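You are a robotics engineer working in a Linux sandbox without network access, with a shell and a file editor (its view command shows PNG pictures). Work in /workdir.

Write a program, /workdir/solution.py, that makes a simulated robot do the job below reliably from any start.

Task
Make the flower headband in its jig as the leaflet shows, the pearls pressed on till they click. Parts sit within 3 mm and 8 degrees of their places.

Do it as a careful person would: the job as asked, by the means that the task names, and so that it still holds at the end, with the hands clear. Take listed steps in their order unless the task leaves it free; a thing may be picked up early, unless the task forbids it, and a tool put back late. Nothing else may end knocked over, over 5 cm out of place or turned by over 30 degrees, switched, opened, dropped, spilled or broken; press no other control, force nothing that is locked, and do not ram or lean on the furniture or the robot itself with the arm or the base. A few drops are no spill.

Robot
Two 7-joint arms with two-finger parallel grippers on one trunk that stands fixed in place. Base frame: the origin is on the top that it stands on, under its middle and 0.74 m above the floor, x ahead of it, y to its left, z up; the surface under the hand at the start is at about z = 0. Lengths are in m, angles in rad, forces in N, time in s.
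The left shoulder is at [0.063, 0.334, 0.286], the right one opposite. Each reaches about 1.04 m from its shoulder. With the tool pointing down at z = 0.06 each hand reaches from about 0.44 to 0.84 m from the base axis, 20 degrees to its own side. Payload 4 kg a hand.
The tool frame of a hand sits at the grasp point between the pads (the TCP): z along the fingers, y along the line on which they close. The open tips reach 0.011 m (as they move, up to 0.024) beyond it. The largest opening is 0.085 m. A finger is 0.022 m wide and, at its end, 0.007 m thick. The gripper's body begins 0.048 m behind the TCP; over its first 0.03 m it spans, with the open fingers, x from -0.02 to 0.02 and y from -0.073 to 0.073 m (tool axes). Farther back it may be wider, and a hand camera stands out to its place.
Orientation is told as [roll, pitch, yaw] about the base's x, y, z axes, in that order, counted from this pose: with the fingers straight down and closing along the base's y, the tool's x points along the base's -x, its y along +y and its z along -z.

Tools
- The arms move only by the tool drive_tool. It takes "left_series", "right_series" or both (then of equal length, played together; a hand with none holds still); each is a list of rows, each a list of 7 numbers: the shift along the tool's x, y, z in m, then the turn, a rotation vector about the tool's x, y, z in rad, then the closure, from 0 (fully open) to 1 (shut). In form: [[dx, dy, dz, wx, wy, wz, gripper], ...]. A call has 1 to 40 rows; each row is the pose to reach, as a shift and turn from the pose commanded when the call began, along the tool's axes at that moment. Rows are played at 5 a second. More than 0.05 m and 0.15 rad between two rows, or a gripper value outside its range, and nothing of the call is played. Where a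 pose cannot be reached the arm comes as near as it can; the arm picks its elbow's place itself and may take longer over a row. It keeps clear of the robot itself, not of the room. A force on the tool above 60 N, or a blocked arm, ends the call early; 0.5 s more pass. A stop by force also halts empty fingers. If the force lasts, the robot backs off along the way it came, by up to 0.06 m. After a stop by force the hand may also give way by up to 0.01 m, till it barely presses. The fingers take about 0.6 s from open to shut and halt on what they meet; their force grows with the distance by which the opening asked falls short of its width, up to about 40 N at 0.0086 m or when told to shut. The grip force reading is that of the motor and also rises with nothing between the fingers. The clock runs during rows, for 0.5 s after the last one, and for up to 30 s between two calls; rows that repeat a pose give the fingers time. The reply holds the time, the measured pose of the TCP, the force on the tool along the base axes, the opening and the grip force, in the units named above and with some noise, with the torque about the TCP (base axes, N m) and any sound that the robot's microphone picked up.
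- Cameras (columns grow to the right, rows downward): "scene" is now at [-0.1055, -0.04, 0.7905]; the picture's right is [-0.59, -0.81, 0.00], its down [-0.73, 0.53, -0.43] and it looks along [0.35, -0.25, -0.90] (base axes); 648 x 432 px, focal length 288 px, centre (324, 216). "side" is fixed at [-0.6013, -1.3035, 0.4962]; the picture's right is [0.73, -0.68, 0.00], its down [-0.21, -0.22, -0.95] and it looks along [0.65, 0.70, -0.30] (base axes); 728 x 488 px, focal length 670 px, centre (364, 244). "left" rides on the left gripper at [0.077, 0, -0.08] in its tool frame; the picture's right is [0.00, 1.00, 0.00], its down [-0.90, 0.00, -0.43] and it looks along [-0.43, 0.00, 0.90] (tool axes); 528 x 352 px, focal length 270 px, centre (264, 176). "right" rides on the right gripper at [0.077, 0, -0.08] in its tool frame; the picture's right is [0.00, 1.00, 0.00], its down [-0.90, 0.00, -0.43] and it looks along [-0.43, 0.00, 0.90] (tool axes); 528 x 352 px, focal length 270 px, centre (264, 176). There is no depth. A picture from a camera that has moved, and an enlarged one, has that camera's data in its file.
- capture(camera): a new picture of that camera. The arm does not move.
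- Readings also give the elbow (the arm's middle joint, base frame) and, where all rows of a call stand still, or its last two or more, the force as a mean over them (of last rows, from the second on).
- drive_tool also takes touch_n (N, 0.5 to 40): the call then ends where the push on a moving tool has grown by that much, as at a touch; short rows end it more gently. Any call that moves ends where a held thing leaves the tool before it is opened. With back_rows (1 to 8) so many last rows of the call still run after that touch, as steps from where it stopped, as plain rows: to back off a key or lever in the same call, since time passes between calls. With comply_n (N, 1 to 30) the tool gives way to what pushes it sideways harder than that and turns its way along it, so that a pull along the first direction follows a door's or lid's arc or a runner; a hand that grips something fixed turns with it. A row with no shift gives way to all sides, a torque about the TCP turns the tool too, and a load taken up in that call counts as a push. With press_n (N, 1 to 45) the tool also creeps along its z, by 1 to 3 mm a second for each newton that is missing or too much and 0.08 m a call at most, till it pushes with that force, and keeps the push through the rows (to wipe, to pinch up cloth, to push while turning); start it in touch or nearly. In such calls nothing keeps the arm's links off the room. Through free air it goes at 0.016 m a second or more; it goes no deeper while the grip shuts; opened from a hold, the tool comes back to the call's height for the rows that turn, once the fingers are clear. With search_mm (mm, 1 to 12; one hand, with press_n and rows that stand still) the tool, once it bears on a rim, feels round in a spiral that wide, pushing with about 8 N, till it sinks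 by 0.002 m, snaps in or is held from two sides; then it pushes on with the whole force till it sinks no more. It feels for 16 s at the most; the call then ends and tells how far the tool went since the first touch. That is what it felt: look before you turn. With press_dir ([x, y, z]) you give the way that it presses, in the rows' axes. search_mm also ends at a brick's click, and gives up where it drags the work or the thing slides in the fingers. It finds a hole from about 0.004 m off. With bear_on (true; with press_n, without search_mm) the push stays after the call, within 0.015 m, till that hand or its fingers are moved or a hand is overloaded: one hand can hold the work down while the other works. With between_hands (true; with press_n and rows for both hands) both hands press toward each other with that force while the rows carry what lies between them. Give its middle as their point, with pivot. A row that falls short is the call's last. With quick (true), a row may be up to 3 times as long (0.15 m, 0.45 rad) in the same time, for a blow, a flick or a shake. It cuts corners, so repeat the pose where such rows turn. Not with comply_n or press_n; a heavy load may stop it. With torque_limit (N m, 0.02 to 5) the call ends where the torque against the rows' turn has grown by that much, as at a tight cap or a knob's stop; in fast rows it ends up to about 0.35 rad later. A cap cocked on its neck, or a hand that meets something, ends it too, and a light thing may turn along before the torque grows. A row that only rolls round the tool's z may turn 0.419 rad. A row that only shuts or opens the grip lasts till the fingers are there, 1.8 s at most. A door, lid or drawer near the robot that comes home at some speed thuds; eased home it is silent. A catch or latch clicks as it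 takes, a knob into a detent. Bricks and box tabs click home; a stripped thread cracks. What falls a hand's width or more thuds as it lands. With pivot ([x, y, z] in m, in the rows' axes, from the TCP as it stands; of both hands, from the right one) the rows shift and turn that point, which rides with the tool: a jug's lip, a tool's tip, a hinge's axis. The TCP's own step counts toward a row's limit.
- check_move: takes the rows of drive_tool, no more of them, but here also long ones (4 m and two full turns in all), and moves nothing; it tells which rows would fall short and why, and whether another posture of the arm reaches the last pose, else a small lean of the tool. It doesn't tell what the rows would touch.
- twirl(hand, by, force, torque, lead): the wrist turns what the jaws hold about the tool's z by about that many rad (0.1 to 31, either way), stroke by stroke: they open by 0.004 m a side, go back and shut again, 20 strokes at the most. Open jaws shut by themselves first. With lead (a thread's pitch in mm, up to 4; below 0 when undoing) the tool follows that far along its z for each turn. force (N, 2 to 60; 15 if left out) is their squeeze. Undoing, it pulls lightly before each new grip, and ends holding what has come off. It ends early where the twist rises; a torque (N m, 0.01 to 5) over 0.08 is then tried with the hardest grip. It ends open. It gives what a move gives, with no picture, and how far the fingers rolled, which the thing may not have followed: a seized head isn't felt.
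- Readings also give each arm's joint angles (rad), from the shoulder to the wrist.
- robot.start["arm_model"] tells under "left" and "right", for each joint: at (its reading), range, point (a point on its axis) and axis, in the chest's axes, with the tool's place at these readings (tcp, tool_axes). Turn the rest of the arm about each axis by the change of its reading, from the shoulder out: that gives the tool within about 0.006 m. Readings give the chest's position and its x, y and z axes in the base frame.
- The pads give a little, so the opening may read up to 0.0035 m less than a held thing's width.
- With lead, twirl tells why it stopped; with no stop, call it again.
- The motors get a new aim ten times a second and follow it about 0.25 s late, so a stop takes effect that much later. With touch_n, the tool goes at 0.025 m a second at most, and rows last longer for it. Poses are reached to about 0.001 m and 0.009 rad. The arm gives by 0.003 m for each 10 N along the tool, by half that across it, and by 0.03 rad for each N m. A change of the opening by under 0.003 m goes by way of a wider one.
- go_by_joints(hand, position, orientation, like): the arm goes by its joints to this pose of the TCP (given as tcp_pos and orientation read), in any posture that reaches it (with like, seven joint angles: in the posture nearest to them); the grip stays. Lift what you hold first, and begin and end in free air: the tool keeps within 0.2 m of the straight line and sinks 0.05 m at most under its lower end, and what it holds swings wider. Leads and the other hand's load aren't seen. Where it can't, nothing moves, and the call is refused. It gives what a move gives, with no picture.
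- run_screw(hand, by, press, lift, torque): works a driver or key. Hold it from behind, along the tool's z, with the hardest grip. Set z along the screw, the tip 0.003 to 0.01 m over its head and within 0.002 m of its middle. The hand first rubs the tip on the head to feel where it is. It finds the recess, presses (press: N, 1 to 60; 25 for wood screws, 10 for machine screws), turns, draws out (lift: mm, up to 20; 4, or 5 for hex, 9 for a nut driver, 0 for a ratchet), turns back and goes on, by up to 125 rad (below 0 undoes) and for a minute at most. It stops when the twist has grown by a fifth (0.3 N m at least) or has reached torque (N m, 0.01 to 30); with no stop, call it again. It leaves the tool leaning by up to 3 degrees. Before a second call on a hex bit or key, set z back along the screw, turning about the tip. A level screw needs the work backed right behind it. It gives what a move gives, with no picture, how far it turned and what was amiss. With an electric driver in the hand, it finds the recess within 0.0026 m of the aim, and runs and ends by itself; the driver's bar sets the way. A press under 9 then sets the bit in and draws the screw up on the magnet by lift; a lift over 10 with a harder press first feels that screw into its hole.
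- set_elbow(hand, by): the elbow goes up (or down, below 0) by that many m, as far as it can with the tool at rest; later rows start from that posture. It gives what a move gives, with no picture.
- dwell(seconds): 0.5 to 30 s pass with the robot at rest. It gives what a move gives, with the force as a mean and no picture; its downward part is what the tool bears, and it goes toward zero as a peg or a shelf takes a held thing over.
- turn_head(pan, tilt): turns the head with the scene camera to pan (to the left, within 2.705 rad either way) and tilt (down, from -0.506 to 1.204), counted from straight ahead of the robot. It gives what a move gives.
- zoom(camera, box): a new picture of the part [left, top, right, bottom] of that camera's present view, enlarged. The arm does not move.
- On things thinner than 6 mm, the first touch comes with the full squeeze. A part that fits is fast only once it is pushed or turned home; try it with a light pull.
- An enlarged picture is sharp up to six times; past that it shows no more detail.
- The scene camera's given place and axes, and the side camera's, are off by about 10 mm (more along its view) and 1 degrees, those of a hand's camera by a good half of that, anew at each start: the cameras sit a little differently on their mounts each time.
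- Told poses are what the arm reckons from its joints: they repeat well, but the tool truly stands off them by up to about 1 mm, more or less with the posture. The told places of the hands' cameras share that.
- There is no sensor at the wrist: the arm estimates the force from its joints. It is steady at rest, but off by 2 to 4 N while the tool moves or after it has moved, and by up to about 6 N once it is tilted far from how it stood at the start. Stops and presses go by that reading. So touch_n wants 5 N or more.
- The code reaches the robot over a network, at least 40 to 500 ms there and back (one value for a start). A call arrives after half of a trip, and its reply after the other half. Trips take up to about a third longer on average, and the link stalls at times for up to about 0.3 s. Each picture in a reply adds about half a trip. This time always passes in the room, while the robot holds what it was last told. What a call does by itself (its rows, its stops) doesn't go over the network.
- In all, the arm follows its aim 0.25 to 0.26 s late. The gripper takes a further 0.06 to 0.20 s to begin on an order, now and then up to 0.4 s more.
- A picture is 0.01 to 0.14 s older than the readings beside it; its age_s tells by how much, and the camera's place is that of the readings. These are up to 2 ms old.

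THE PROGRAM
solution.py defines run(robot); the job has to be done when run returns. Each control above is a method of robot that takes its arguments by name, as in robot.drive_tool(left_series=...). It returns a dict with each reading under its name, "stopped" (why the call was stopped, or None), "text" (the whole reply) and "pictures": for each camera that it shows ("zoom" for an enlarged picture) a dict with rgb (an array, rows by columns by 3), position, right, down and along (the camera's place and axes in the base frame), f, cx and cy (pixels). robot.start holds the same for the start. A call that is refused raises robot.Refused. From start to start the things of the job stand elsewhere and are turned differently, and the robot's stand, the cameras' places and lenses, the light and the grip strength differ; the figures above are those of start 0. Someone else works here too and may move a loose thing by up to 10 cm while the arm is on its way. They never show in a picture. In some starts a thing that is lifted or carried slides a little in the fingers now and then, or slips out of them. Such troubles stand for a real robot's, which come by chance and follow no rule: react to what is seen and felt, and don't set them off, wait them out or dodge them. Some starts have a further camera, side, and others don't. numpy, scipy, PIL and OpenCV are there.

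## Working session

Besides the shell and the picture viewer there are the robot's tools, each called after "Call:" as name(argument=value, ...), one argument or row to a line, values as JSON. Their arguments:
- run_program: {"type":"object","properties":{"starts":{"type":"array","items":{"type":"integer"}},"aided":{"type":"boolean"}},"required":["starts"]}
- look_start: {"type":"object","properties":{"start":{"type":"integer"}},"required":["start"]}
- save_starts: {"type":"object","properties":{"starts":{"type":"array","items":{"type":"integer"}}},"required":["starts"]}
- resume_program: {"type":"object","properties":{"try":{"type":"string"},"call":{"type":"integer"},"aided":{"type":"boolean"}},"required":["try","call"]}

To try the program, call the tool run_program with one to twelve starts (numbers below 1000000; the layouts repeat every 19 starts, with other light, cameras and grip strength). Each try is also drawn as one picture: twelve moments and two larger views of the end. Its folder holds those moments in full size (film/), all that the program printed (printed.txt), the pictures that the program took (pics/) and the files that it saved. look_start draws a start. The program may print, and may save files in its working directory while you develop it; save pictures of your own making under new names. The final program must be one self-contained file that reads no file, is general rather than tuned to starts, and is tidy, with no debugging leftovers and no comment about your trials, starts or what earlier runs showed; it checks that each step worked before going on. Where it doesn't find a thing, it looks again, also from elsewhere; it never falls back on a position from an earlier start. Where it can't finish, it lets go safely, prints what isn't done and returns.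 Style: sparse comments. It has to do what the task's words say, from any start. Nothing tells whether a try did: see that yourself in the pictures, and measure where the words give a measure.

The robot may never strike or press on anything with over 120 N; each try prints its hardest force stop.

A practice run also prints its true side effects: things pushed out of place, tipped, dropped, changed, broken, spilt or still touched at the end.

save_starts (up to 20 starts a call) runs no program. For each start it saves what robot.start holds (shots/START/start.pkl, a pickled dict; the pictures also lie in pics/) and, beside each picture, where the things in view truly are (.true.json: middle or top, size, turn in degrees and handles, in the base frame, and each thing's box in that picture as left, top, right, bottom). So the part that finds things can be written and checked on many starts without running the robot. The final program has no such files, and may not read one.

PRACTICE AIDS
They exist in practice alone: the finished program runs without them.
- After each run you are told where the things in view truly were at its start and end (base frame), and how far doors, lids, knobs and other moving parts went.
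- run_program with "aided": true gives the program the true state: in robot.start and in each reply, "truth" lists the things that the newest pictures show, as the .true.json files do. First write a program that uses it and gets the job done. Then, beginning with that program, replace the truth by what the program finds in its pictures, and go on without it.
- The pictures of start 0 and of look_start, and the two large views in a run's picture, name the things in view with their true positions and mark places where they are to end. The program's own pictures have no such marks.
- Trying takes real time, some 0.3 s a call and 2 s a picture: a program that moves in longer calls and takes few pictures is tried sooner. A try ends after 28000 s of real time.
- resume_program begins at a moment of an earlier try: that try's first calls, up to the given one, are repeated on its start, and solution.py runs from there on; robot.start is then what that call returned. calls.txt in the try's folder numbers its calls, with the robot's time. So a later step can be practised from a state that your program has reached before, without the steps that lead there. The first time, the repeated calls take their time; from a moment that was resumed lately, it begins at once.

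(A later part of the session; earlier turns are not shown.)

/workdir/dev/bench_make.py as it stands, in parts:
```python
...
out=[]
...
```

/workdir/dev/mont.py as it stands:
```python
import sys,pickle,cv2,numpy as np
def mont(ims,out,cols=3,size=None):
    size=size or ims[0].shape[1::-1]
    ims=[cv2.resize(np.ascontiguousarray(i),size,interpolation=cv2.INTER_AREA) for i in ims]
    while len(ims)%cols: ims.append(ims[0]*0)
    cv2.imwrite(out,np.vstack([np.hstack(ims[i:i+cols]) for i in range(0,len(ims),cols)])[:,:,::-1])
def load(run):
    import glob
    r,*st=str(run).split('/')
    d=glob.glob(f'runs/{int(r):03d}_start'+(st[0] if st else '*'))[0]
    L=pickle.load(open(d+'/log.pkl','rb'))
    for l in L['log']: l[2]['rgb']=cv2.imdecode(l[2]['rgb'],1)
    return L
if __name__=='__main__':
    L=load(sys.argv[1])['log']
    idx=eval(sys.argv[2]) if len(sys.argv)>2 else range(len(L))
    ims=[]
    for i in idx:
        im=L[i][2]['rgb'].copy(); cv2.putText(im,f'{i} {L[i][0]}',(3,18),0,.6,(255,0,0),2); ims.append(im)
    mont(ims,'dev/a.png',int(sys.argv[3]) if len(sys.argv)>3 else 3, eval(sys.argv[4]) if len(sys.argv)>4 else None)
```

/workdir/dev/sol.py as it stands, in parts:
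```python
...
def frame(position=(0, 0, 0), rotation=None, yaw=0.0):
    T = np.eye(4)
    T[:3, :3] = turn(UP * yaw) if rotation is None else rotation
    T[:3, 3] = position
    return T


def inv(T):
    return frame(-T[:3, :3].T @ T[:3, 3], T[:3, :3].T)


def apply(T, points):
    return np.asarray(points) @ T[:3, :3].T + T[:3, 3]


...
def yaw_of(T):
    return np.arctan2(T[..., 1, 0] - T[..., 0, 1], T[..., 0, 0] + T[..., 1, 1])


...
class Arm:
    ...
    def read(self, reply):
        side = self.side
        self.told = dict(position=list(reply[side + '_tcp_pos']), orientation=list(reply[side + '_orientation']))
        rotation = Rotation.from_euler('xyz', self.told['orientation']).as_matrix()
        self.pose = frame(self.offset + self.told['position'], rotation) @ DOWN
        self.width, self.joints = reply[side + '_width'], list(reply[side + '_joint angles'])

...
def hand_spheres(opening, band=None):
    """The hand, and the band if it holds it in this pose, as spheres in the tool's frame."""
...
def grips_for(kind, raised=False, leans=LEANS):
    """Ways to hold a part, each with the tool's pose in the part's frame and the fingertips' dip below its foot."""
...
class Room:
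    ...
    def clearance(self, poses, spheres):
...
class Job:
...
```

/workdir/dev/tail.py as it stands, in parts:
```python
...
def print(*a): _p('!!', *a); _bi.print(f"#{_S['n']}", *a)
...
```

```bash
cd /workdir; grep -h -A1 UNWIND runs/020_*/printed.txt | grep -v '^--' | cut -c1-100 | paste - - | cut -c1-170 | head -50; echo; head -60 runs/020_start27/printed.txt | cut -c1-150
```

```text
#30 UNWIND right [-3.06  0.62 -2.03  1.59  0.57  1.82  0.39]	#31     -> [-1.2  -0.09  0.65  1.63  0.07  1.58  1.12] 53.4
#197 UNWIND right [ 0.63  0.08  2.68  1.63 -0.04  1.59 -0.2 ]	#198     -> [-1.79 -0.06  0.12  1.61  0.01  1.59 -0.34] 322.6
#30 UNWIND right [-3.06  0.63 -2.03  1.59  0.57  1.82  0.38]	#31     -> [-1.28 -0.09  0.59  1.63  0.05  1.58  1.15] 52.9
#194 UNWIND right [-0.05 -0.6   1.05  1.64  0.52  1.79  0.42]	#195     -> [-1.22 -0.1   0.64  1.64  0.05  1.57  1.14] 276.6
#345 UNWIND right [-0.58  0.54  2.15  1.64  2.68 -1.79 -2.79]	#346     -> [-0.61  0.56  2.16  1.64  2.67 -1.8  -2.76] 459.1
#350 UNWIND right [-0.61  0.56  2.16  1.64  2.67 -1.8  -2.76]	#351     -> [-0.62  0.58  2.17  1.64  2.65 -1.81 -2.74] 462.0
#355 UNWIND right [-0.62  0.58  2.17  1.64  2.65 -1.81 -2.74]	#356     -> [-0.64  0.6   2.18  1.64  2.64 -1.83 -2.71] 464.8
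#55 UNWIND left [-1.82 -0.07  0.1   1.62  0.01  1.58  1.2 ]	#56     -> [-1.81 -0.07  0.1   1.62  0.01  1.58  1.19] 77.2
#58 UNWIND right [-0.01 -0.64  1.02  1.64  0.56  1.83 -2.04]	#59     -> [-1.33 -0.09  0.54  1.63  0.04  1.58 -1.25] 82.6
#132 UNWIND right [-2.87  0.82 -2.2   1.59  0.71  1.99 -0.2 ]	#133     -> [-1.09 -0.11  0.74  1.63  0.07  1.58  0.8 ] 185.8
#173 UNWIND left [-2.92  0.78 -2.16  1.6   0.68  1.94 -0.43]	#174     -> [-1.16 -0.1   0.68  1.64  0.07  1.58  0.52] 258.8
#300 UNWIND right [ 0.48  1.42  2.4   2.45  2.35 -1.93 -3.06]	#300     -> [ 0.48  1.42  2.4   2.45  2.35 -1.93 -3.06] 390.9
#336 UNWIND right [ 0.48  1.42  2.4   2.45  2.35 -1.93 -3.06]	#336     -> [ 0.48  1.42  2.4   2.45  2.35 -1.93 -3.06] 390.9
#373 UNWIND right [ 0.48  1.42  2.4   2.45  2.35 -1.93 -3.06]	#373     -> [ 0.48  1.42  2.4   2.45  2.35 -1.93 -3.06] 390.9
#409 UNWIND right [ 0.48  1.42  2.4   2.45  2.35 -1.93 -3.06]	#410     -> [-0.64  0.09 -0.36  2.42  0.06  0.63 -1.85] 452.8
#696 UNWIND right [-0.42  0.41  2.1   1.64  2.79 -1.71 -2.25]	#697     -> [-0.45  0.43  2.11  1.64  2.77 -1.72 -2.22] 746.6
#700 UNWIND right [-0.46  0.43  2.1   1.64  2.77 -1.72 -2.22]	#701     -> [-0.49  0.45  2.1   1.64  2.75 -1.74 -2.18] 749.7
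#705 UNWIND right [-0.49  0.45  2.1   1.64  2.75 -1.74 -2.18]	#706     -> [-0.51  0.47  2.11  1.64  2.74 -1.74 -2.16] 753.1
#709 UNWIND right [-0.51  0.47  2.11  1.64  2.74 -1.75 -2.16]	#710     -> [-0.53  0.49  2.12  1.64  2.72 -1.76 -2.13] 756.2
#713 UNWIND right [-0.53  0.49  2.12  1.64  2.72 -1.76 -2.13]	#714     -> [-0.56  0.51  2.13  1.64  2.7  -1.77 -2.1 ] 759.3
#54 UNWIND left [ 0.01 -0.66  1.01  1.64  0.57  1.83 -2.06]	#55     -> [-1.33 -0.09  0.53  1.63  0.04  1.58 -1.26] 78.8
#58 UNWIND right [-2.89  0.8  -2.17  1.6   0.69  1.97  0.13]	#59     -> [-1.02 -0.12  0.79  1.64  0.09  1.59  1.09] 94.0
#58 UNWIND left [ 0.02 -0.66  1.02  1.64  0.57  1.84 -2.06]	#59     -> [-1.35 -0.08  0.53  1.63  0.04  1.58 -1.25] 80.7
#62 UNWIND right [-3.03  0.66 -2.06  1.59  0.6   1.85  0.33]	#63     -> [-1.26 -0.09  0.6   1.63  0.05  1.58  1.13] 96.0
#172 UNWIND right [-2.6  -0.05 -0.62  1.61 -0.03  1.58 -1.14]	#173     -> [-1.89 -0.06  0.03  1.62  0.    1.58 -1.2 ] 227.3

#93 straightened band jig
#154 relay green right tip 90 [-8.    0.   26.65]
#166 green (middle): it slipped out of the fingers; looking again
#187 straightened blue right
#208 straightened band jig
#228 found green at [103.13 -39.91   0.64] tilt 21 (true 20, off [ 1.53 -0.05  0.64])
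#235 dragged green at [103.13 -39.91   0.64] tilt 21 (true 19, off [-0.47 -0.05  0.64]) way [1. 0. 0.]
#257 found green at [104.24 -39.64   0.  ] tilt 20 (true 19, off [1.65 0.23 0.  ])
#258 FACE green 19 seen False forcing
#259 relay green right tip 20 [-8.  0.  3.]
#288 found green at [-7.28  0.52  3.  ] tilt 0 (true 0, off [1.15 0.47 0.  ])
#289 FACE green 0 seen False forcing
#290 relay green right tip 90 [-8.    0.   26.65]
#314 dragged green at [-8.   -0.   26.65] tilt 90 (true 179, off [16.43 12.94 22.65]) way [-0.71 -0.71 -0.  ]
#326 found green at [-22.08 -12.5    3.  ] tilt 0 (true 180, off [1.34 0.45 0.  ])
#327 FACE green 180 seen True 
#328 relay green right tip 90 [-8.    0.   26.65]
#337 green (middle): it slipped out of the fingers; looking again
#350 found green at [-19.68  -9.64   3.  ] tilt 0
#351 FACE green None seen True 
#352 relay green right tip 90 [-8.    0.   26.65]
#379 dragged green at [-8.   -0.   26.65] tilt 90 (true 2, off [ 9.43 13.94 22.65]) way [-0.26 -0.97 -0.  ]
#391 found green at [-17.18 -13.58   3.  ] tilt 0 (true 0, off [0.24 0.36 0.  ])
#392 FACE green 0 seen False 
#421 relay yellow right tip 90 [-8.  -0.  13.3]
#446 dragged yellow at [-8.  -0.  13.3] tilt 90 (true 127, off [ 5.43 -5.06  1.3 ]) way [-0.  1.  0.]
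#463 found yellow at [-12.63   5.37   3.  ] tilt 0 (true 180, off [1.8  0.32 0.  ])
#464 FACE yellow 180 seen True 
#465 relay yellow right tip 90 [-8.  -0.  13.3]
#474 yellow (right): the fingers did not get it; looking again
#488 found yellow at [-6.82  2.39  3.  ] tilt 0 (true 180, off [ 1.61 -0.67  0.  ])
#489 FACE yellow 180 seen True 
#490 relay yellow right tip 0 [-8.  0.  3.]
#520 found yellow at [-7.25  0.52  3.  ] tilt 0
#521 FACE yellow None seen True 
#522 relay yellow right tip 0 [-8.  0.  3.]
#561 found yellow at [-7.96 -0.78  3.  ] tilt 0 (true 180, off [ 1.47 -0.84  0.  ])
#562 FACE yellow 180 seen True 
#563 relay yellow right tip 0 [-8.  0.  3.]
#598 found yellow at [-7.25 -0.18  3.  ] tilt 0
#599 FACE yellow None seen True 
#600 relay yellow right tip 0 [-8.  0.  3.]
#608 yellow (right): the fingers did not get it; looking again
#623 found yellow at [22.23  5.25  3.  ] tilt 0 (true 180, off [ 1.67 -0.83  0.  ])
#624 FACE yellow 180 seen True 
#625 relay yellow right tip 90 [-8.  -0.  13.3]
#634 yellow (right): the fingers did not get it; looking again
#648 found yellow at [27.24 13.53  3.  ] tilt 0 (true 180, off [1.68 0.45 0.  ])
#654 dragged yellow at [27.24 13.53  3.  ] tilt 0 (true 180, off [16.68  9.45  0.  ]) way [-0.87 -0.5  -0.  ]
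#668 found yellow at [10.91  3.21  3.  ] tilt 0
#669 FACE yellow None seen True 
#670 relay yellow right tip 0 [-8.  0.  3.]
#705 found yellow at [-7.1 -0.5  3. ] tilt 0 (true 180, off [ 1.33 -0.56  0.  ])
#711 dragged yellow at [-7.1 -0.5  3. ] tilt 0 (true 180, off [-10.67 -12.56   0.  ]) way [0.71 0.71 0.  ]
#725 found yellow at [ 4.77 11.91  3.  ] tilt 0
#726 FACE yellow None seen True 
#727 relay yellow right tip 0 [-8.  0.  3.]
#766 found yellow at [-6.96  0.16  3.  ] tilt 0 (true 180, off [1.47 0.1  0.  ])
#767 FACE yellow 180 seen True 
#768 relay yellow right tip 0 [-8.  0.  3.]
```

```bash
cd /workdir; cat dev/lg.sh; sh dev/lg.sh 20/27 520 560 220 | grep -v "fit\|err=" | head -50; echo; sh dev/lg.sh 20/23 256 276 260 | grep -v "fit\|err="
```

```text
# usage: lg.sh run/start from to  (call numbers)
r=${1%/*}; s=${1#*/}
awk -v a=$2 -v b=$3 '/^  #[0-9]+/{n=substr($1,2)+0} n>=a&&n<=b' runs/$(printf %03d $r)_start$s/log.txt | sed -E 's/ q=\[[^]]*\] el=\[[^]]*\]//; s/ +/ /g; s/the force on the tool changed by as much as was asked; the commanded pose now lies on the line.*/TOUCH/; s/-0\. /0 /g' | cut -c1-${4:-210}
 #520 pic 151 right inspect
!! found yellow at [-7.25 0.52 3. ] tilt 0
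 #521 pic 152 right is_overturned
!! FACE yellow None seen True 
 plan right lean=12 hold=[ 0.1 0.3 22.55] w=0.0266 twist=-23->35
!! relay yellow right tip 0 [-8. 0. 3.]
 #524 t=726.7 r n=11 p=[ 262.9 -374.5 100. ] w=38.5 F=[-2.2, 0.8, 0.5] 
 #525 pic 153 right grasp
 #526 t=728.4 r n=3 p=[ 263.5 -374.4 70.7] w=38.5 F=[-0.3, 2.1, -1.0] 
 #527 t=729.7 r n=3 p=[ 263.8 -374.8 58.2] w=38.5 F=[-0.9, 2.3, 0.1] 
 #528 t=731.6 r n=6 p=[ 263.3 -375. 39.8] w=38.5 F=[-0.2, 1.3, 2.1] {'touch_n': 8} 
 #529 t=733.3 r n=3 p=[ 263.4 -375. 39.8] w=27.5 F=[0.1, 1.3, 2.2] 
 #530 t=734.6 r n=3 p=[ 263.4 -374.6 47.6] w=27.5 F=[-0.7, 0.7, -1.0] 
 #531 t=736.3 r n=5 p=[ 263.2 -375. 96.4] w=27.5 F=[-0.3, 2.4, -1.7] 
 #533 t=739.9 r n=13 p=[ 263.2 -375.1 95.6] w=27.5 F=[-2.2, 1.4, -3.4] 
 #534 t=741.4 r n=4 p=[ 262.6 -375.9 67.8] w=27.5 F=[-2.3, 1.0, -0.2] 
 #535 t=742.7 r n=3 p=[ 263. -375.6 58. ] w=27.5 F=[-2.1, 1.9, -0.9] 
 #536 t=745.4 r n=10 p=[ 262.8 -375.4 39.9] w=27.5 F=[-1.6, 2.3, 1.4] {'touch_n': 7} 
 #537 t=747.1 r n=3 p=[ 262.9 -375.4 39.9] w=34.3 F=[-1.5, 2.3, 1.2] 
 #538 t=749.0 r n=6 p=[ 262.9 -375. 100.5] w=34.3 F=[-2.7, 1.7, -0.4] 
 #539 t=750.7 r n=5 p=[ 263. -375.3 160.4] w=34.3 F=[-0.8, 0.6, -1.8] 
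 #541 t=753.2 r n=8 p=[ 282.8 -409.8 139.3] w=84.7 F=[-0.7, 1.8, -0.1] 
 #542 pic 154 right observe
 #543 pic 155 right observe
 #544 pic 156 right observe
 #545 pic 157 right observe
 #547 t=759.7 r n=20 p=[ 301.6 -296.8 157. ] w=84.7 F=[-0.8, 1.0, -1.5] 
 #548 pic 158 right observe
 #549 pic 159 right observe
 #550 pic 160 right observe
 #551 pic 161 right observe
 #552 pic 162 right observe
 #554 t=765.1 r n=13 p=[ 295.1 -446.2 156.9] w=84.7 F=[-1.8, 2.9, -0.8] 
 #555 pic 163 right observe
 #556 pic 164 right observe
 #557 pic 165 right observe
 #559 t=769.7 r n=11 p=[ 263.2 -411. 143.5] w=84.7 F=[0.1, 1.5, -0.1] 
 #560 pic 166 right inspect

 #256 pic 56 left inspect
 #258 t=361.3 l n=17 p=[281.7 389.8 385.6] w=85.3 F=[-1.7, 0.2, 0.3] 
 #259 t=365.2 l n=16 p=[-38.8 601.8 399.1] w=85.3 F=[0.3, 2.2, 1.0] 
 plan right lean=34 hold=[-9.37 0. 22.83] w=0.0266 twist=-36->-128
!! relay yellow right tip 90 [-8. 0. 13.3]
 #262 t=368.6 r n=12 p=[ 251.2 -454.9 387.3] w=39.3 F=[1.0, 0.4, 0.4] 
 #263 t=371.6 r n=12 p=[ 254.1 -227.9 105.1] w=39.3 F=[-0.4, -1.0, -0.3] 
 #264 pic 57 right grasp
 #265 t=373.2 r n=3 p=[ 254.1 -227.7 76.1] w=39.3 F=[1.0, -0.1, 1.7] 
 #266 t=374.5 r n=3 p=[ 253.7 -227.8 63.6] w=39.3 F=[1.5, 1.2, 1.6] 
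 #267 t=376.3 r n=6 p=[ 253.6 -227.3 46.1] w=39.3 F=[1.8, 0.3, 2.0] {'touch_n': 8} 
 #268 t=377.9 r n=3 p=[ 253.6 -227.3 46.1] w=26.5 F=[1.6, 0.3, 2.0] 
 #269 t=379.4 r n=4 p=[ 253.3 -227.4 54.3] w=26.5 F=[-0.1, 0.4, -0.9] 
 #270 t=380.8 r n=4 p=[ 253.9 -227.2 93.8] w=26.5 F=[1.0, -1.4, -0.8] 
 #271 check: right hand would fall short: row 8, 9, 10, 11, 12, 13, 14, 15 (row 8: joint 1 at its end (1 is at the shoulder); short by 0.012 m and 0.087 rad; another posture of the arm reaches the last pose)
 #272 check: right hand would fall short: row 7, 8, 9, 10, 11, 12, 13, 14 (row 7: joint 1 at its end (1 is at the shoulder); short by 0.009 m and 0.052 rad; another posture of the arm reaches the last pose)
 #273 check: right hand would fall short: row 7, 8, 9, 10, 11, 12, 13, 14 (row 7: joint 1 at its end (1 is at the shoulder); short by 0.018 m and 0.087 rad; another posture of the arm reaches the last pose)
 #274 check: right hand would fall short: row 9, 10, 11, 12, 13, 14, 15, 16, 17 (row 9: joint 1, 4 at its end (1 is at the shoulder); short by 0.01 m and 0.087 rad; another posture of the arm reaches the last pose)
 #275 check: right hand would fall short: row 8, 9, 10, 11, 12, 13, 14, 15 (row 8: joint 1 at its end (1 is at the shoulder); short by 0.006 m and 0.035 rad; another posture of the arm reaches the last pose)
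!! yellow (right): no way to its place; looking again
 #276 t=384.6 r n=12 p=[ 253.4 -226.7 59. ] w=26.5 F=[0.1, 1.4, 1.3] {'touch_n': 6} 
```

```bash
cd /workdir; cat > dev/z2.py <<'E'
import re,glob,sys,numpy as np
for d in sorted(glob.glob(sys.argv[1])):
    try: L=open(d+'/log.txt').read().split('\n')
    except OSError: continue
    st={'l':0,'r':0}; out=[]; m6=9; tag=''
    for l in L:
        if l.startswith('=='): tag=l.split()[1]
        m=re.match(r'  #(\d+) t=\S+ ([lr]) .* q=\[([^]]*)\]',l)
        if m:
            q=np.array(m[3].split(),float); m6=min(m6,abs(q[5]))
            s=int(q[5]<0)+2*int(abs(q[4])>1.9)
            if s!=st[m[2]]: out.append(f'{m[2]}#{m[1]}:{s}({tag})'); st[m[2]]=s
    if out or len(sys.argv)>2: print(d[5:],m6,' '.join(out)[:200])
E
python3 dev/z2.py 'runs/01[2-9]_*'; python3 dev/z2.py 'runs/020_*' all; grep -l "0.48  1.42" runs/020_*/printed.txt
```

```text
015_start27 0.02 r#322:1(green) r#325:0(green)
016_start30 0.18 r#661:1(pearl) r#667:0(pearl)
016_start32 0.19 r#604:1(pearl) r#610:0(pearl) r#658:1(pearl) r#664:0(pearl) r#712:1(pearl) r#718:0(pearl)
017_start19 0.0 r#543:1(pearl) r#544:3(pearl) r#648:1(pearl) r#653:3(pearl) r#674:1(pearl) r#679:3(pearl) r#732:1(pearl) r#734:3(pearl)
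017_start31 0.32 l#588:1(pearl) l#595:0(pearl)
017_start32 0.2 r#798:2(pearl) r#805:0(pearl) r#829:2(pearl) r#836:0(pearl) r#861:2(pearl) r#868:0(pearl) r#1416:2(pearl) r#1423:0(pearl) r#1447:2(pearl) r#1454:0(pearl)
017_start33 0.27 l#619:1(pearl) l#626:0(pearl) l#718:1(pearl) l#725:0(pearl) l#748:1(pearl) l#755:0(pearl) l#778:1(pearl) l#785:0(pearl) l#924:1(pearl) l#931:0(pearl)
019_start25 0.12 r#96:1(band) r#97:0(band)
019_start27 0.03 r#212:1(band) r#214:0(band)
019_start33 0.35 l#202:1(band) l#214:0(band)
019_start35 0.21 l#249:2(band) l#261:0(band)
020_start19 0.02 r#324:1(pink) r#325:0(pink)
020_start20 0.11 
020_start21 0.18 
020_start22 0.09 r#217:3(yellow)
020_start23 0.12 
020_start24 0.09 
020_start25 0.26 
020_start27 0.02 
020_start29 0.01 r#215:2(yellow) r#216:3(yellow) r#413:0(yellow) r#431:3(yellow) l#771:1(white) l#779:0(white)
020_start30 0.25 r#400:1(green) r#408:0(green) r#545:1(pink) r#553:3(pink) r#1177:1(pearl) r#1239:3(pearl) r#1331:1(pearl) r#1339:3(pearl)
020_start33 0.23 l#205:1(purple) l#213:0(purple) l#583:2(pearl) l#592:0(pearl)
020_start35 0.01 r#320:1(yellow) r#327:0(yellow) l#540:1(white) l#548:0(white)
runs/020_start29/printed.txt
```

```bash
cd /workdir; head -70 runs/020_start29/printed.txt | cut -c1-130; awk '/^  #[0-9]+/{n=substr($1,2)+0} n>=205&&n<=303' runs/020_start29/log.txt | grep -v "fit\|err=\|pic" | sed -E 's/ el=\[[^]]*\]//; s/F=\[[^]]*\]//; s/ +/ /g' | cut -c1-190 | awk 'NR<26 || NR>62' | head -70
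```

```text
#156 relay yellow right tip 90 [-8.   0.  13.3]
#179 dragged yellow at [-8.   0.  13.3] tilt 90 (true 180, off [  6.91 -15.32  10.3 ]) way [ 0.01  1.   -0.  ]
#193 found yellow at [-15.14  16.45   3.  ] tilt 0 (true 180, off [-0.36  1.08  0.  ])
#194 FACE yellow 180 seen True 
#195 relay yellow right tip 90 [-8.   0.  13.3]
#219 dragged yellow at [-8.   0.  13.3] tilt 90 (true 0, off [ 0.91 -2.32 10.3 ]) way [-0.25  0.97 -0.  ]
#234 found yellow at [-9.49  2.86  3.  ] tilt 0 (true 0, off [-0.61  0.53  0.  ])
#235 FACE yellow 0 seen False 
#300 UNWIND right [ 0.48  1.42  2.4   2.45  2.35 -1.93 -3.06]
#300     -> [ 0.48  1.42  2.4   2.45  2.35 -1.93 -3.06] 390.9
#336 UNWIND right [ 0.48  1.42  2.4   2.45  2.35 -1.93 -3.06]
#336     -> [ 0.48  1.42  2.4   2.45  2.35 -1.93 -3.06] 390.9
#373 UNWIND right [ 0.48  1.42  2.4   2.45  2.35 -1.93 -3.06]
#373     -> [ 0.48  1.42  2.4   2.45  2.35 -1.93 -3.06] 390.9
#409 UNWIND right [ 0.48  1.42  2.4   2.45  2.35 -1.93 -3.06]
#410     -> [-0.64  0.09 -0.36  2.42  0.06  0.63 -1.85] 452.8
#411 relay yellow right tip 90 [-8.   0.  13.3]
#434 dragged yellow at [-8.   0.  13.3] tilt 90 (true 180, off [ 5.91 -5.32 10.3 ]) way [-0.25  0.97 -0.  ]
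#453 found yellow at [-14.51   6.31   3.  ] tilt 0 (true 180, off [-0.65  0.94  0.  ])
#454 FACE yellow 180 seen True 
#458 relay yellow left tip 90 [-8.   0.  13.3]
#462 yellow (left): no way to it; looking again
#593 found yellow at [-14.54   6.57   3.  ] tilt 0 (true 180, off [-0.68  1.2   0.  ])
#594 FACE yellow 180 seen True 
#599 relay yellow left tip 90 [-8.   0.  13.3]
#622 dragged yellow at [-8.62  0.38 13.3 ] tilt 90 (true 0, off [18.28  5.06 10.3 ]) way [-0.96  0.27 -0.  ]
#637 found yellow at [-27.24  -3.49   3.  ] tilt 0 (true 0, off [-0.31  1.05  0.  ])
#638 FACE yellow 0 seen False 
#696 UNWIND right [-0.42  0.41  2.1   1.64  2.79 -1.71 -2.25]
#697     -> [-0.45  0.43  2.11  1.64  2.77 -1.72 -2.22] 746.6
#700 UNWIND right [-0.46  0.43  2.1   1.64  2.77 -1.72 -2.22]
#701     -> [-0.49  0.45  2.1   1.64  2.75 -1.74 -2.18] 749.7
#705 UNWIND right [-0.49  0.45  2.1   1.64  2.75 -1.74 -2.18]
#706     -> [-0.51  0.47  2.11  1.64  2.74 -1.74 -2.16] 753.1
#709 UNWIND right [-0.51  0.47  2.11  1.64  2.74 -1.75 -2.16]
#710     -> [-0.53  0.49  2.12  1.64  2.72 -1.76 -2.13] 756.2
#713 UNWIND right [-0.53  0.49  2.12  1.64  2.72 -1.76 -2.13]
#714     -> [-0.56  0.51  2.13  1.64  2.7  -1.77 -2.1 ] 759.3
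#715 relay white left tip 90 [-8.    0.   14.75]
#738 dragged white at [-8.62  0.38 14.75] tilt 90 (true 175, off [-0.72 -3.94 10.75]) way [-1.    0.01 -0.  ]
#756 found white at [-7.88  5.11  3.  ] tilt 0 (true 180, off [-1.02  0.8   0.  ])
#757 FACE white 180 seen True 
#758 relay white left tip 90 [-8.    0.   14.75]
#782 dragged white at [-8.62  0.38 14.75] tilt 90 (true 0, off [  1.28 -17.94  11.75]) way [ 0.01  1.   -0.  ]
#800 found white at [-10.31  19.74   3.  ] tilt 0 (true 0, off [-0.56  1.41  0.  ])
#801 FACE white 0 seen False 
#862 pearl (left): it slipped out of the fingers; looking again
#875 pearl (left): the fingers met something; looking again
#887 pearl (left): the fingers met something; looking again
#899 pearl (left): the fingers met something; looking again
#939 found pearl at [126.21  81.12   7.45] tilt 97 (true 96, off [-0.5   0.82 -0.55])
#940 relay pearl left tip 0 [-7.09  0.61  6.87]
#985 found pearl at [-5.77  4.76  6.89] tilt 135 (true 133, off [-0.9   1.46 -0.11])
#986 relay pearl left tip 35 [-6.92  0.09  6.81]
#1040 found pearl at [-8.29  0.55  7.57] tilt 96 (true 96, off [-0.39  1.23 -0.43])
#1041 relay pearl left tip 67 [-7.47 -0.11  7.96]
#1087 found pearl at [-11.97   0.77   7.  ] tilt 0 (true 0, off [-1.06  0.42  0.  ])
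#1097 FAULT pearl middle late
#1100 pearl (middle): it slipped out of the fingers; looking again
#1154 found pearl at [109.29  16.19  -5.28] tilt 137 (true 133, off [-0.93  0.76 -0.28])
#1160 dragged pearl at [109.29  16.19  -5.28] tilt 137 (true 178, off [-4.93 -3.24 -0.28]) way [0.87 0.49 0.  ]
#1190 found pearl at [113.77  21.72  -5.43] tilt 180 (true 180, off [-0.49  1.33 -0.43])
#1196 dragged pearl at [113.77  21.72  -5.43] tilt 180 (true 180, off [-15.49  10.33  -0.43]) way [ 0.86 -0.51  0.  ]
#1229 found pearl at [128.72  12.69  -5.63] tilt 180 (true 180, off [-0.47  0.41 -0.63])
#1230 relay pearl left tip 67 [-6.99 -0.01  6.57]
#1276 found pearl at [-10.49  -0.61   7.9 ] tilt 100 (true 100, off [-0.58  1.05 -0.1 ])
#1277 relay pearl left tip 67 [-7.41 -0.01  7.93]
#1323 found pearl at [-15.8   -0.15   7.  ] tilt 0 (true 0, off [-0.89  0.48  0.  ])
#1366 SCORE ban 0.8/-0/-0/0; blu 1.0/-0/1/0; pur 1.3/-0/-0/0; gre 1.3/-0/-0/0; yel 1.0/-0/-0/0; yel 1.3/-0/-0/0; pin 0.3/-0/-0/0; 
#1366 END todo=0 real=2466s cpu=122s
 #206 t=309.8 r n=13 p=[ 239.1 -129.7 95.6] w=26.9 q=[ 1.13 0.29 0.06 2.47 0.59 0.36 -1.8 ] 
 #207 t=313.2 r n=13 p=[ 255.2 -152.4 94.4] w=26.9 q=[ 1.55 0.9 0.39 1.9 0.28 1.21 -2.66] 
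 #208 t=315.1 r n=5 p=[ 256. -153.3 62.4] w=26.9 q=[ 1.55 0.97 0.38 1.89 0.26 1.15 -2.67] 
 #209 t=316.3 r n=2 p=[ 254.9 -152.3 52.7] w=26.9 q=[ 1.55 0.99 0.38 1.88 0.25 1.13 -2.68] 
 #210 t=319.1 r n=10 p=[ 255.9 -152.8 35.5] w=26.9 q=[ 1.54 1.03 0.37 1.87 0.24 1.1 -2.69] {'touch_n': 7} 
 #211 t=320.7 r n=3 p=[ 255.9 -152.7 35.6] w=34.8 q=[ 1.54 1.03 0.37 1.87 0.24 1.1 -2.69] 
 #212 t=322.8 r n=6 p=[ 256.2 -152.4 95.3] w=34.8 q=[ 1.56 0.9 0.41 1.89 0.27 1.22 -2.64] 
 plan right lean=0 hold=[ 0. 0. 41.73] w=0 twist=67->64
 #215 t=327.4 r n=15 p=[332.7 -83.8 113.7] w=0.0 q=[ 1.35 0.35 0.49 2.48 2.01 0.11 -2.58] 
 #216 t=331.4 r n=15 p=[ 262. -174.4 127.6] w=0.0 q=[ 1.22 0.22 0.66 2.38 2.91 -0.61 -1.69] 
 #217 t=333.2 r n=5 p=[ 261.8 -175.1 78.8] w=0.0 q=[ 1.06 0.37 0.52 2.44 2.69 -0.42 -1.47] 
 #218 t=335.8 r n=9 p=[ 262.2 -174.5 64.3] w=0.0 q=[ 0.99 0.41 0.44 2.46 2.61 -0.34 -1.39] {'touch_n': 5} 
 #219 t=339.8 r n=16 p=[ 257.3 -156.3 58. ] w=0.0 q=[ 1.05 0.44 0.42 2.44 2.57 -0.33 -1.43] {'press_n': 6} 
!! dragged yellow at [-8. 0. 13.3] tilt 90 (true 0, off [ 0.91 -2.32 10.3 ]) way [-0.25 0.97 -0. ]
 #220 t=341.6 r n=5 p=[ 257.8 -155.9 118.4] w=0.0 q=[ 1.28 0.26 0.68 2.38 2.84 -0.58 -1.67] 
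 #222 t=343.6 r n=4 p=[ 289.4 -210.4 137.9] w=85.2 q=[ 1.18 0.21 0.83 2.35 2.89 -0.66 -1.74] 
 #232 t=350.4 r n=2 p=[ 262.6 -210.2 145.3] w=85.2 q=[ 1.3 0.12 0.85 2.4 3. -0.66 -1.91] 
!! found yellow at [-9.49 2.86 3. ] tilt 0 (true 0, off [-0.61 0.53 0. ])
!! FACE yellow 0 seen False 
 plan right lean=0 hold=[ 0. 0. 20.78] w=0.0266 twist=62->57
 #238 t=355.3 r n=3 p=[ 260.4 -172. 95.7] w=38.9 q=[ 1.2 0.33 0.66 2.42 2.72 -0.5 -1.59] 
 #240 t=357.4 r n=3 p=[ 260.2 -171.4 65.8] w=38.9 q=[ 1.08 0.42 0.53 2.45 2.57 -0.38 -1.45] 
 #241 t=358.8 r n=3 p=[ 260.1 -172.4 54.4] w=38.9 q=[ 1. 0.45 0.45 2.47 2.49 -0.32 -1.37] 
 #242 t=360.9 r n=6 p=[ 260.4 -171.8 36.1] w=38.9 q=[ 0.91 0.51 0.32 2.48 2.4 -0.24 -1.28] {'touch_n': 8} 
 #243 t=362.5 r n=3 p=[ 260.4 -171.7 36.2] w=27.6 q=[ 0.91 0.51 0.32 2.48 2.4 -0.24 -1.28] 
 #289 check: right hand would fall short: row 10 (row 10: joint 6, 7 at its end (1 is at the shoulder); short by 0.035 m and 0.07 rad; another posture of the arm reaches the last pose)
 #290 check: right hand would fall short: row 11 (row 11: joint 6, 7 at its end (1 is at the shoulder); short by 0.034 m and 0.052 rad; another posture of the arm reaches the last pose)
 #291 check: right hand would fall short: row 10, 11, 12 (row 10: joint 6, 7 at its end (1 is at the shoulder); short by 0.011 m and 0.035 rad; another posture of the arm reaches the last po
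 #292 check: right hand would fall short: row 11, 12 (row 11: joint 6, 7 at its end (1 is at the shoulder); short by 0.012 m and 0.035 rad; another posture of the arm reaches the last pose)
 #293 check: right hand would fall short: row 12 (row 12: joint 6, 7 at its end (1 is at the shoulder); short by 0.037 m and 0.087 rad; another posture of the arm reaches the last pose)
 #294 check: right hand would fall short: row 4, 5, 6, 7, 8, 9, 10, 11, 12 (row 4: joint 6, 7 at its end (1 is at the shoulder); short by 0.032 m and 0.105 rad; another posture of the arm re
 #295 check: right hand would fall short: row 13 (row 13: joint 6, 7 at its end (1 is at the shoulder); short by 0.035 m and 0.052 rad; another posture of the arm reaches the last pose)
 #296 check: right hand would fall short: row 10, 11, 12, 13, 14 (row 10: joint 6, 7 at its end (1 is at the shoulder); short by 0.012 m and 0.035 rad; another posture of the arm reaches the
 #297 check: right hand would fall short: row 8, 9, 10, 11, 12, 13, 14 (row 8: joint 6, 7 at its end (1 is at the shoulder); short by 0.022 m and 0.07 rad; another posture of the arm reaches
 #298 check: right hand would fall short: row 12, 13, 14 (row 12: joint 6, 7 at its end (1 is at the shoulder); short by 0.012 m and 0.035 rad; another posture of the arm reaches the last po
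 #299 check: right hand would fall short: row 3, 4, 5, 6, 7, 8, 9, 10, 11, 12, 13, 14 (row 3: joint 6, 7 at its end (1 is at the shoulder); short by 0.023 m and 0.07 rad; another posture of 
 #300 check: right hand would fall short: row 14, 15 (row 14: joint 6, 7 at its end (1 is at the shoulder); short by 0.018 m and 0.035 rad; another posture of the arm reaches the last pose)
!! UNWIND right [ 0.48 1.42 2.4 2.45 2.35 -1.93 -3.06]
 refused go_by_joints: it found no way there; nothing moved
!! -> [ 0.48 1.42 2.4 2.45 2.35 -1.93 -3.06] 390.9
 #301 check: right hand would fall short: row 20, 21, 22, 23, 24, 25, 26, 27, 28 (row 20: joint 6, 7 at its end (1 is at the shoulder); short by 0.017 m and 0.122 rad; another posture of the
 #302 check: right hand would fall short: row 7, 8, 9, 10, 11, 12, 13, 14 (row 7: joint 6, 7 at its end (1 is at the shoulder); short by 0.02 m and 0.035 rad; another posture of the arm reac
 #303 check: right hand would fall short: row 7, 8, 9, 10, 13, 14 (row 7: joint 6, 7 at its end (1 is at the shoulder); short by 0.016 m and 0.035 rad; another posture of the arm reaches the
```

```bash
cd /workdir; head -50 runs/020_start20/printed.txt | cut -c1-130 | tail -32; awk '/^  #[0-9]+/{n=substr($1,2)+0} n>=2820&&n<=2890' runs/020_start20/log.txt | grep -v "fit\|err=" | sed -E 's/ el=\[[^]]*\]//; s/F=\[[^]]*\]//; s/ +/ /g' | cut -c1-190 | head -30
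```

```text
#351 found green at [ 4.77 12.76  3.  ] tilt 0 (true 180, off [ 2.11 -1.07  0.  ])
#352 FACE green 180 seen True 
#353 relay green right tip 90 [-8.    0.   26.65]
#376 dragged green at [-8.    0.   26.65] tilt 90 (true 69, off [ 9.33 -6.83  0.65]) way [-0.5   0.87 -0.  ]
#398 straightened band jig
#409 found green at [-21.03  16.22   3.  ] tilt 0 (true 0, off [1.31 0.4  0.  ])
#410 FACE green 0 seen False 
#583 FAULT pearl left late
#586 pearl (left): it slipped out of the fingers; looking again
#617 found pearl at [167.79  56.09  -3.89] tilt 132 (true 133, off [0.16 1.17 1.11])
#617 pearl (left): no hand can take it to its place; looking again
#741 found pearl at [167.77  56.03  -3.77] tilt 132 (true 133, off [0.14 1.12 1.23])
#741 pearl (middle): no hand can take it to its place; looking again
#915 found pearl at [167.74  56.03  -4.04] tilt 132 (true 133, off [0.1  1.11 0.96])
#915 pearl (middle): no hand can take it to its place; looking again
#1015 found pearl at [167.65  56.17  -3.77] tilt 132 (true 133, off [0.01 1.26 1.23])
#1015 dragged pearl at [167.65  56.17  -3.77] tilt 132 (true 133, off [0.01 1.26 1.23]) way [0. 0. 0.]
#1109 found pearl at [167.81  56.07  -4.43] tilt 132 (true 133, off [0.17 1.16 0.57])
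#1109 pearl (middle): no hand can take it to its place; looking again
#1402 found pearl at [167.86  56.1   -3.9 ] tilt 132 (true 133, off [0.22 1.19 1.1 ])
#1402 pearl (middle): no hand can take it to its place; looking again
#1606 found pearl at [167.81  54.48  -5.  ] tilt 0 (true 133, off [ 0.17 -0.43  0.  ])
#1606 dragged pearl at [167.81  54.48  -5.  ] tilt 0 (true 133, off [ 0.17 -0.43  0.  ]) way [0. 0. 0.]
#1664 found pearl at [167.72  56.16  -3.14] tilt 132 (true 133, off [0.08 1.25 1.86])
#1664 pearl (middle): no hand can take it to its place; looking again
#1840 found pearl at [167.82  55.96  -4.06] tilt 132 (true 133, off [0.19 1.04 0.94])
#1840 pearl (middle): no hand can take it to its place; looking again
#1964 found pearl at [167.67  55.06  -7.09] tilt 0 (true 133, off [ 0.03  0.15 -2.09])
#1964 dragged pearl at [167.67  55.06  -7.09] tilt 0 (true 133, off [ 0.03  0.15 -2.09]) way [0. 0. 0.]
#2206 found pearl at [169.43  54.34  -5.  ] tilt 0 (true 133, off [ 1.79 -0.57  0.  ])
#2206 pearl (middle): no hand can take it to its place; looking again
#2423 found pearl at [167.9   56.26  -4.19] tilt 132 (true 133, off [0.26 1.35 0.81])
 #2821 t=4997.2 l n=11 p=[409.4 -27.4 92.3] w=85.3 q=[ 1.78 1.07 1.33 1.84 -0.93 0.85 -0.44] 
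 #2822 pic 740 left side_views
 #2824 t=4999.8 l n=4 p=[416.2 -19. 95.3] w=85.3 q=[ 1.65 0.91 1.21 1.9 -0.98 0.77 -0.02] 
 #2825 pic 741 left side_views
 #2827 t=5004.7 l n=15 p=[361. -60.8 95.7] w=85.3 q=[ 1.34 0.74 0.73 1.69 -0.63 0.93 1.32] 
 #2828 t=5008.3 l n=14 p=[416.2 -17.8 94.5] w=85.3 q=[ 1.16 0.64 0.44 1.8 -0.18 0.61 2.46] 
 #2829 pic 742 left side_views
!! found pearl at [167.75 56.11 -3.77] tilt 132 (true 133, off [0.11 1.2 1.23])
!! pearl (middle): no hand can take it to its place; looking again
 #2830 t=5013.1 l n=6 p=[416.6 -17.8 155.1] w=85.3 q=[ 1.2 0.54 0.49 1.74 -0.14 0.77 2.44] 
 #2832 t=5017.0 l n=12 p=[389. 19.5 143.4] w=85.3 q=[ 1.32 0.66 0.82 1.7 -0.44 1.05 1.4 ] 
 #2833 t=5020.3 l n=12 p=[410.5 -1.6 133.7] w=85.3 q=[ 1.38 0.81 1.08 1.67 -0.77 1.15 0.43] 
 #2834 pic 743 left inspect
 #2836 t=5024.0 l n=5 p=[361.9 139.5 145.1] w=85.3 q=[ 1.43 0.61 1.28 2.07 -0.71 1.01 0.48] 
 #2837 pic 744 left inspect
 #2839 t=5028.7 l n=9 p=[ 265. -148.9 145.1] w=85.3 q=[ 1.74 0.85 1.06 1.51 -0.77 1.24 0.22] 
 #2840 pic 745 left inspect
 #2842 t=5035.1 l n=12 p=[ 112.5 -201.4 423. ] w=85.3 q=[ 1.79 0.61 0.49 0.7 -0.04 1.86 -1.48] 
 #2843 t=5039.6 l n=12 p=[-60.2 -90.3 120.4] w=85.3 q=[ 1.71 0.83 -0.45 1.4 0.44 1.42 -3.05] 
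 #2844 pic 746 left inspect
 #2845 pic 747 left inspect
 #2846 pic 748 left inspect
 #2848 t=5047.0 l n=15 p=[421.5 46. 346. ] w=85.3 q=[ 0.82 0.5 0.02 1.11 0.21 1.73 -2.26] 
 #2849 t=5051.6 l n=15 p=[398.8 573.7 461.1] w=85.3 q=[-0.25 0.29 0.43 1.04 0.03 1.84 -1.61] 
 #2850 t=5056.0 l n=14 p=[-39.9 603.3 399.7] w=85.3 q=[-0.99 -0.12 0.83 1.64 0.08 1.58 -1.3 ] 
 #2851 pic 749 scene wider_looks
 #2852 pic 750 scene wider_looks
 #2853 pic 751 scene wider_looks
 #2854 pic 752 scene wider_looks
 #2856 t=5064.1 l n=16 p=[303.6 428.6 144.5] w=85.3 q=[-0.35 0.17 0.04 2.31 -0.01 0.68 -1.16] 
```

View /workdir/runs/020_start20/film.png

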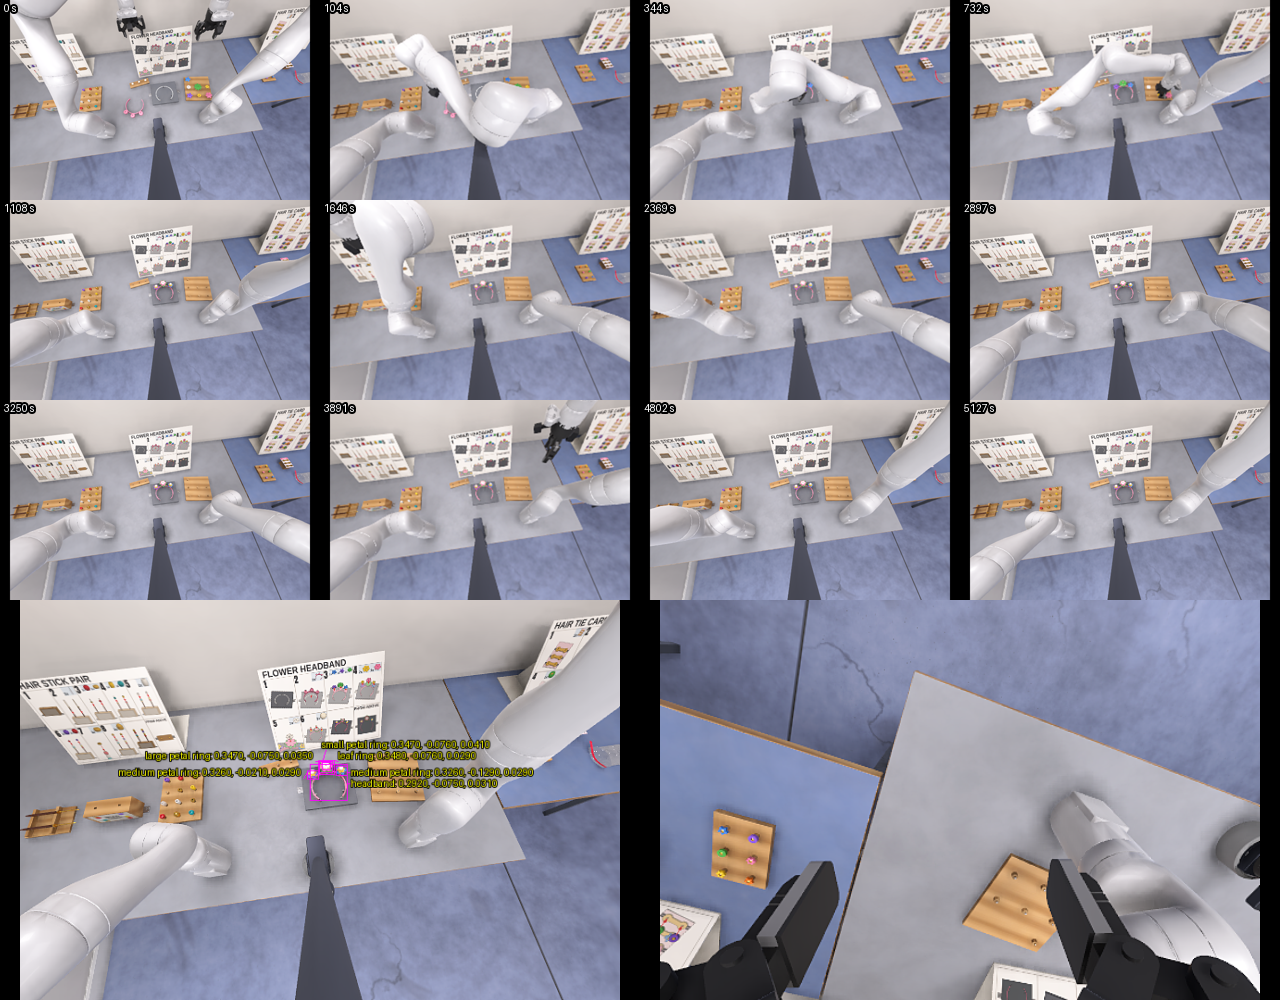

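```bash
cd /workdir; export OMP_NUM_THREADS=1; cat > dev/z3.py <<'E'
from dbg import *
class R:
    class Refused(Exception): pass
L=load('20/20'); r=R(); r.start=pickle.load(open('shots/20/start.pkl','rb')); job=Job(r)
job.room.jig,job.room.leaflet=L['jig'],L['leaflet']
p=apply(L['jig'],[.1678,.056,-.005]); print(p, apply(inv(L['leaflet']),p), L['leaflet'][:3,3], np.degrees(yaw_of(L['leaflet'])))
G=grips_for('pearl'); c=[job.room.clearance((frame(p)@g.hold)[None],hand_spheres(g.gape))[0] for g in G]; print(max(c))
mont([cv2.imdecode(L['log'][i][2]['rgb'],-1) for i in (739,742,743,744)],'dev/a.png',2)
E
python3 dev/z3.py
```

```text
[ 0.44 -0.02  0.01] [-0.    0.09  0.01] [ 0.45 -0.11 -0.  ] 2.4935920516380756
-0.007300187274669744Traceback (most recent call last):
  File "/workdir/dev/z3.py", line 8, in <module>
    mont([cv2.imdecode(L['log'][i][2]['rgb'],-1) for i in (739,742,743,744)],'dev/a.png',2)
          ~~~~~~~~~~~~^^^^^^^^^^^^^^^^^^^^^^^^^^
cv2.error: OpenCV(4.12.0) /io/opencv/modules/imgcodecs/src/loadsave.cpp:1268: error: (-215:Assertion failed) buf.checkVector(1, CV_8U) > 0 in function 'imdecode_'
```

View /workdir/dev/a.png

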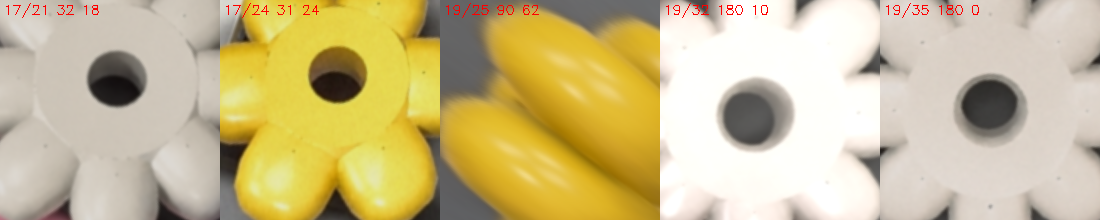

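```bash
cd /workdir; export OMP_NUM_THREADS=1; sed -i "s/cv2.imdecode(L\['log'\]\[i\]\[2\]\['rgb'\],-1)/L['log'][i][2]['rgb']/" dev/z3.py; python3 dev/z3.py
```

```text
[ 0.44 -0.02  0.01] [-0.    0.09  0.01] [ 0.45 -0.11 -0.  ] 2.4935920516380756
-0.007300187274669744
```

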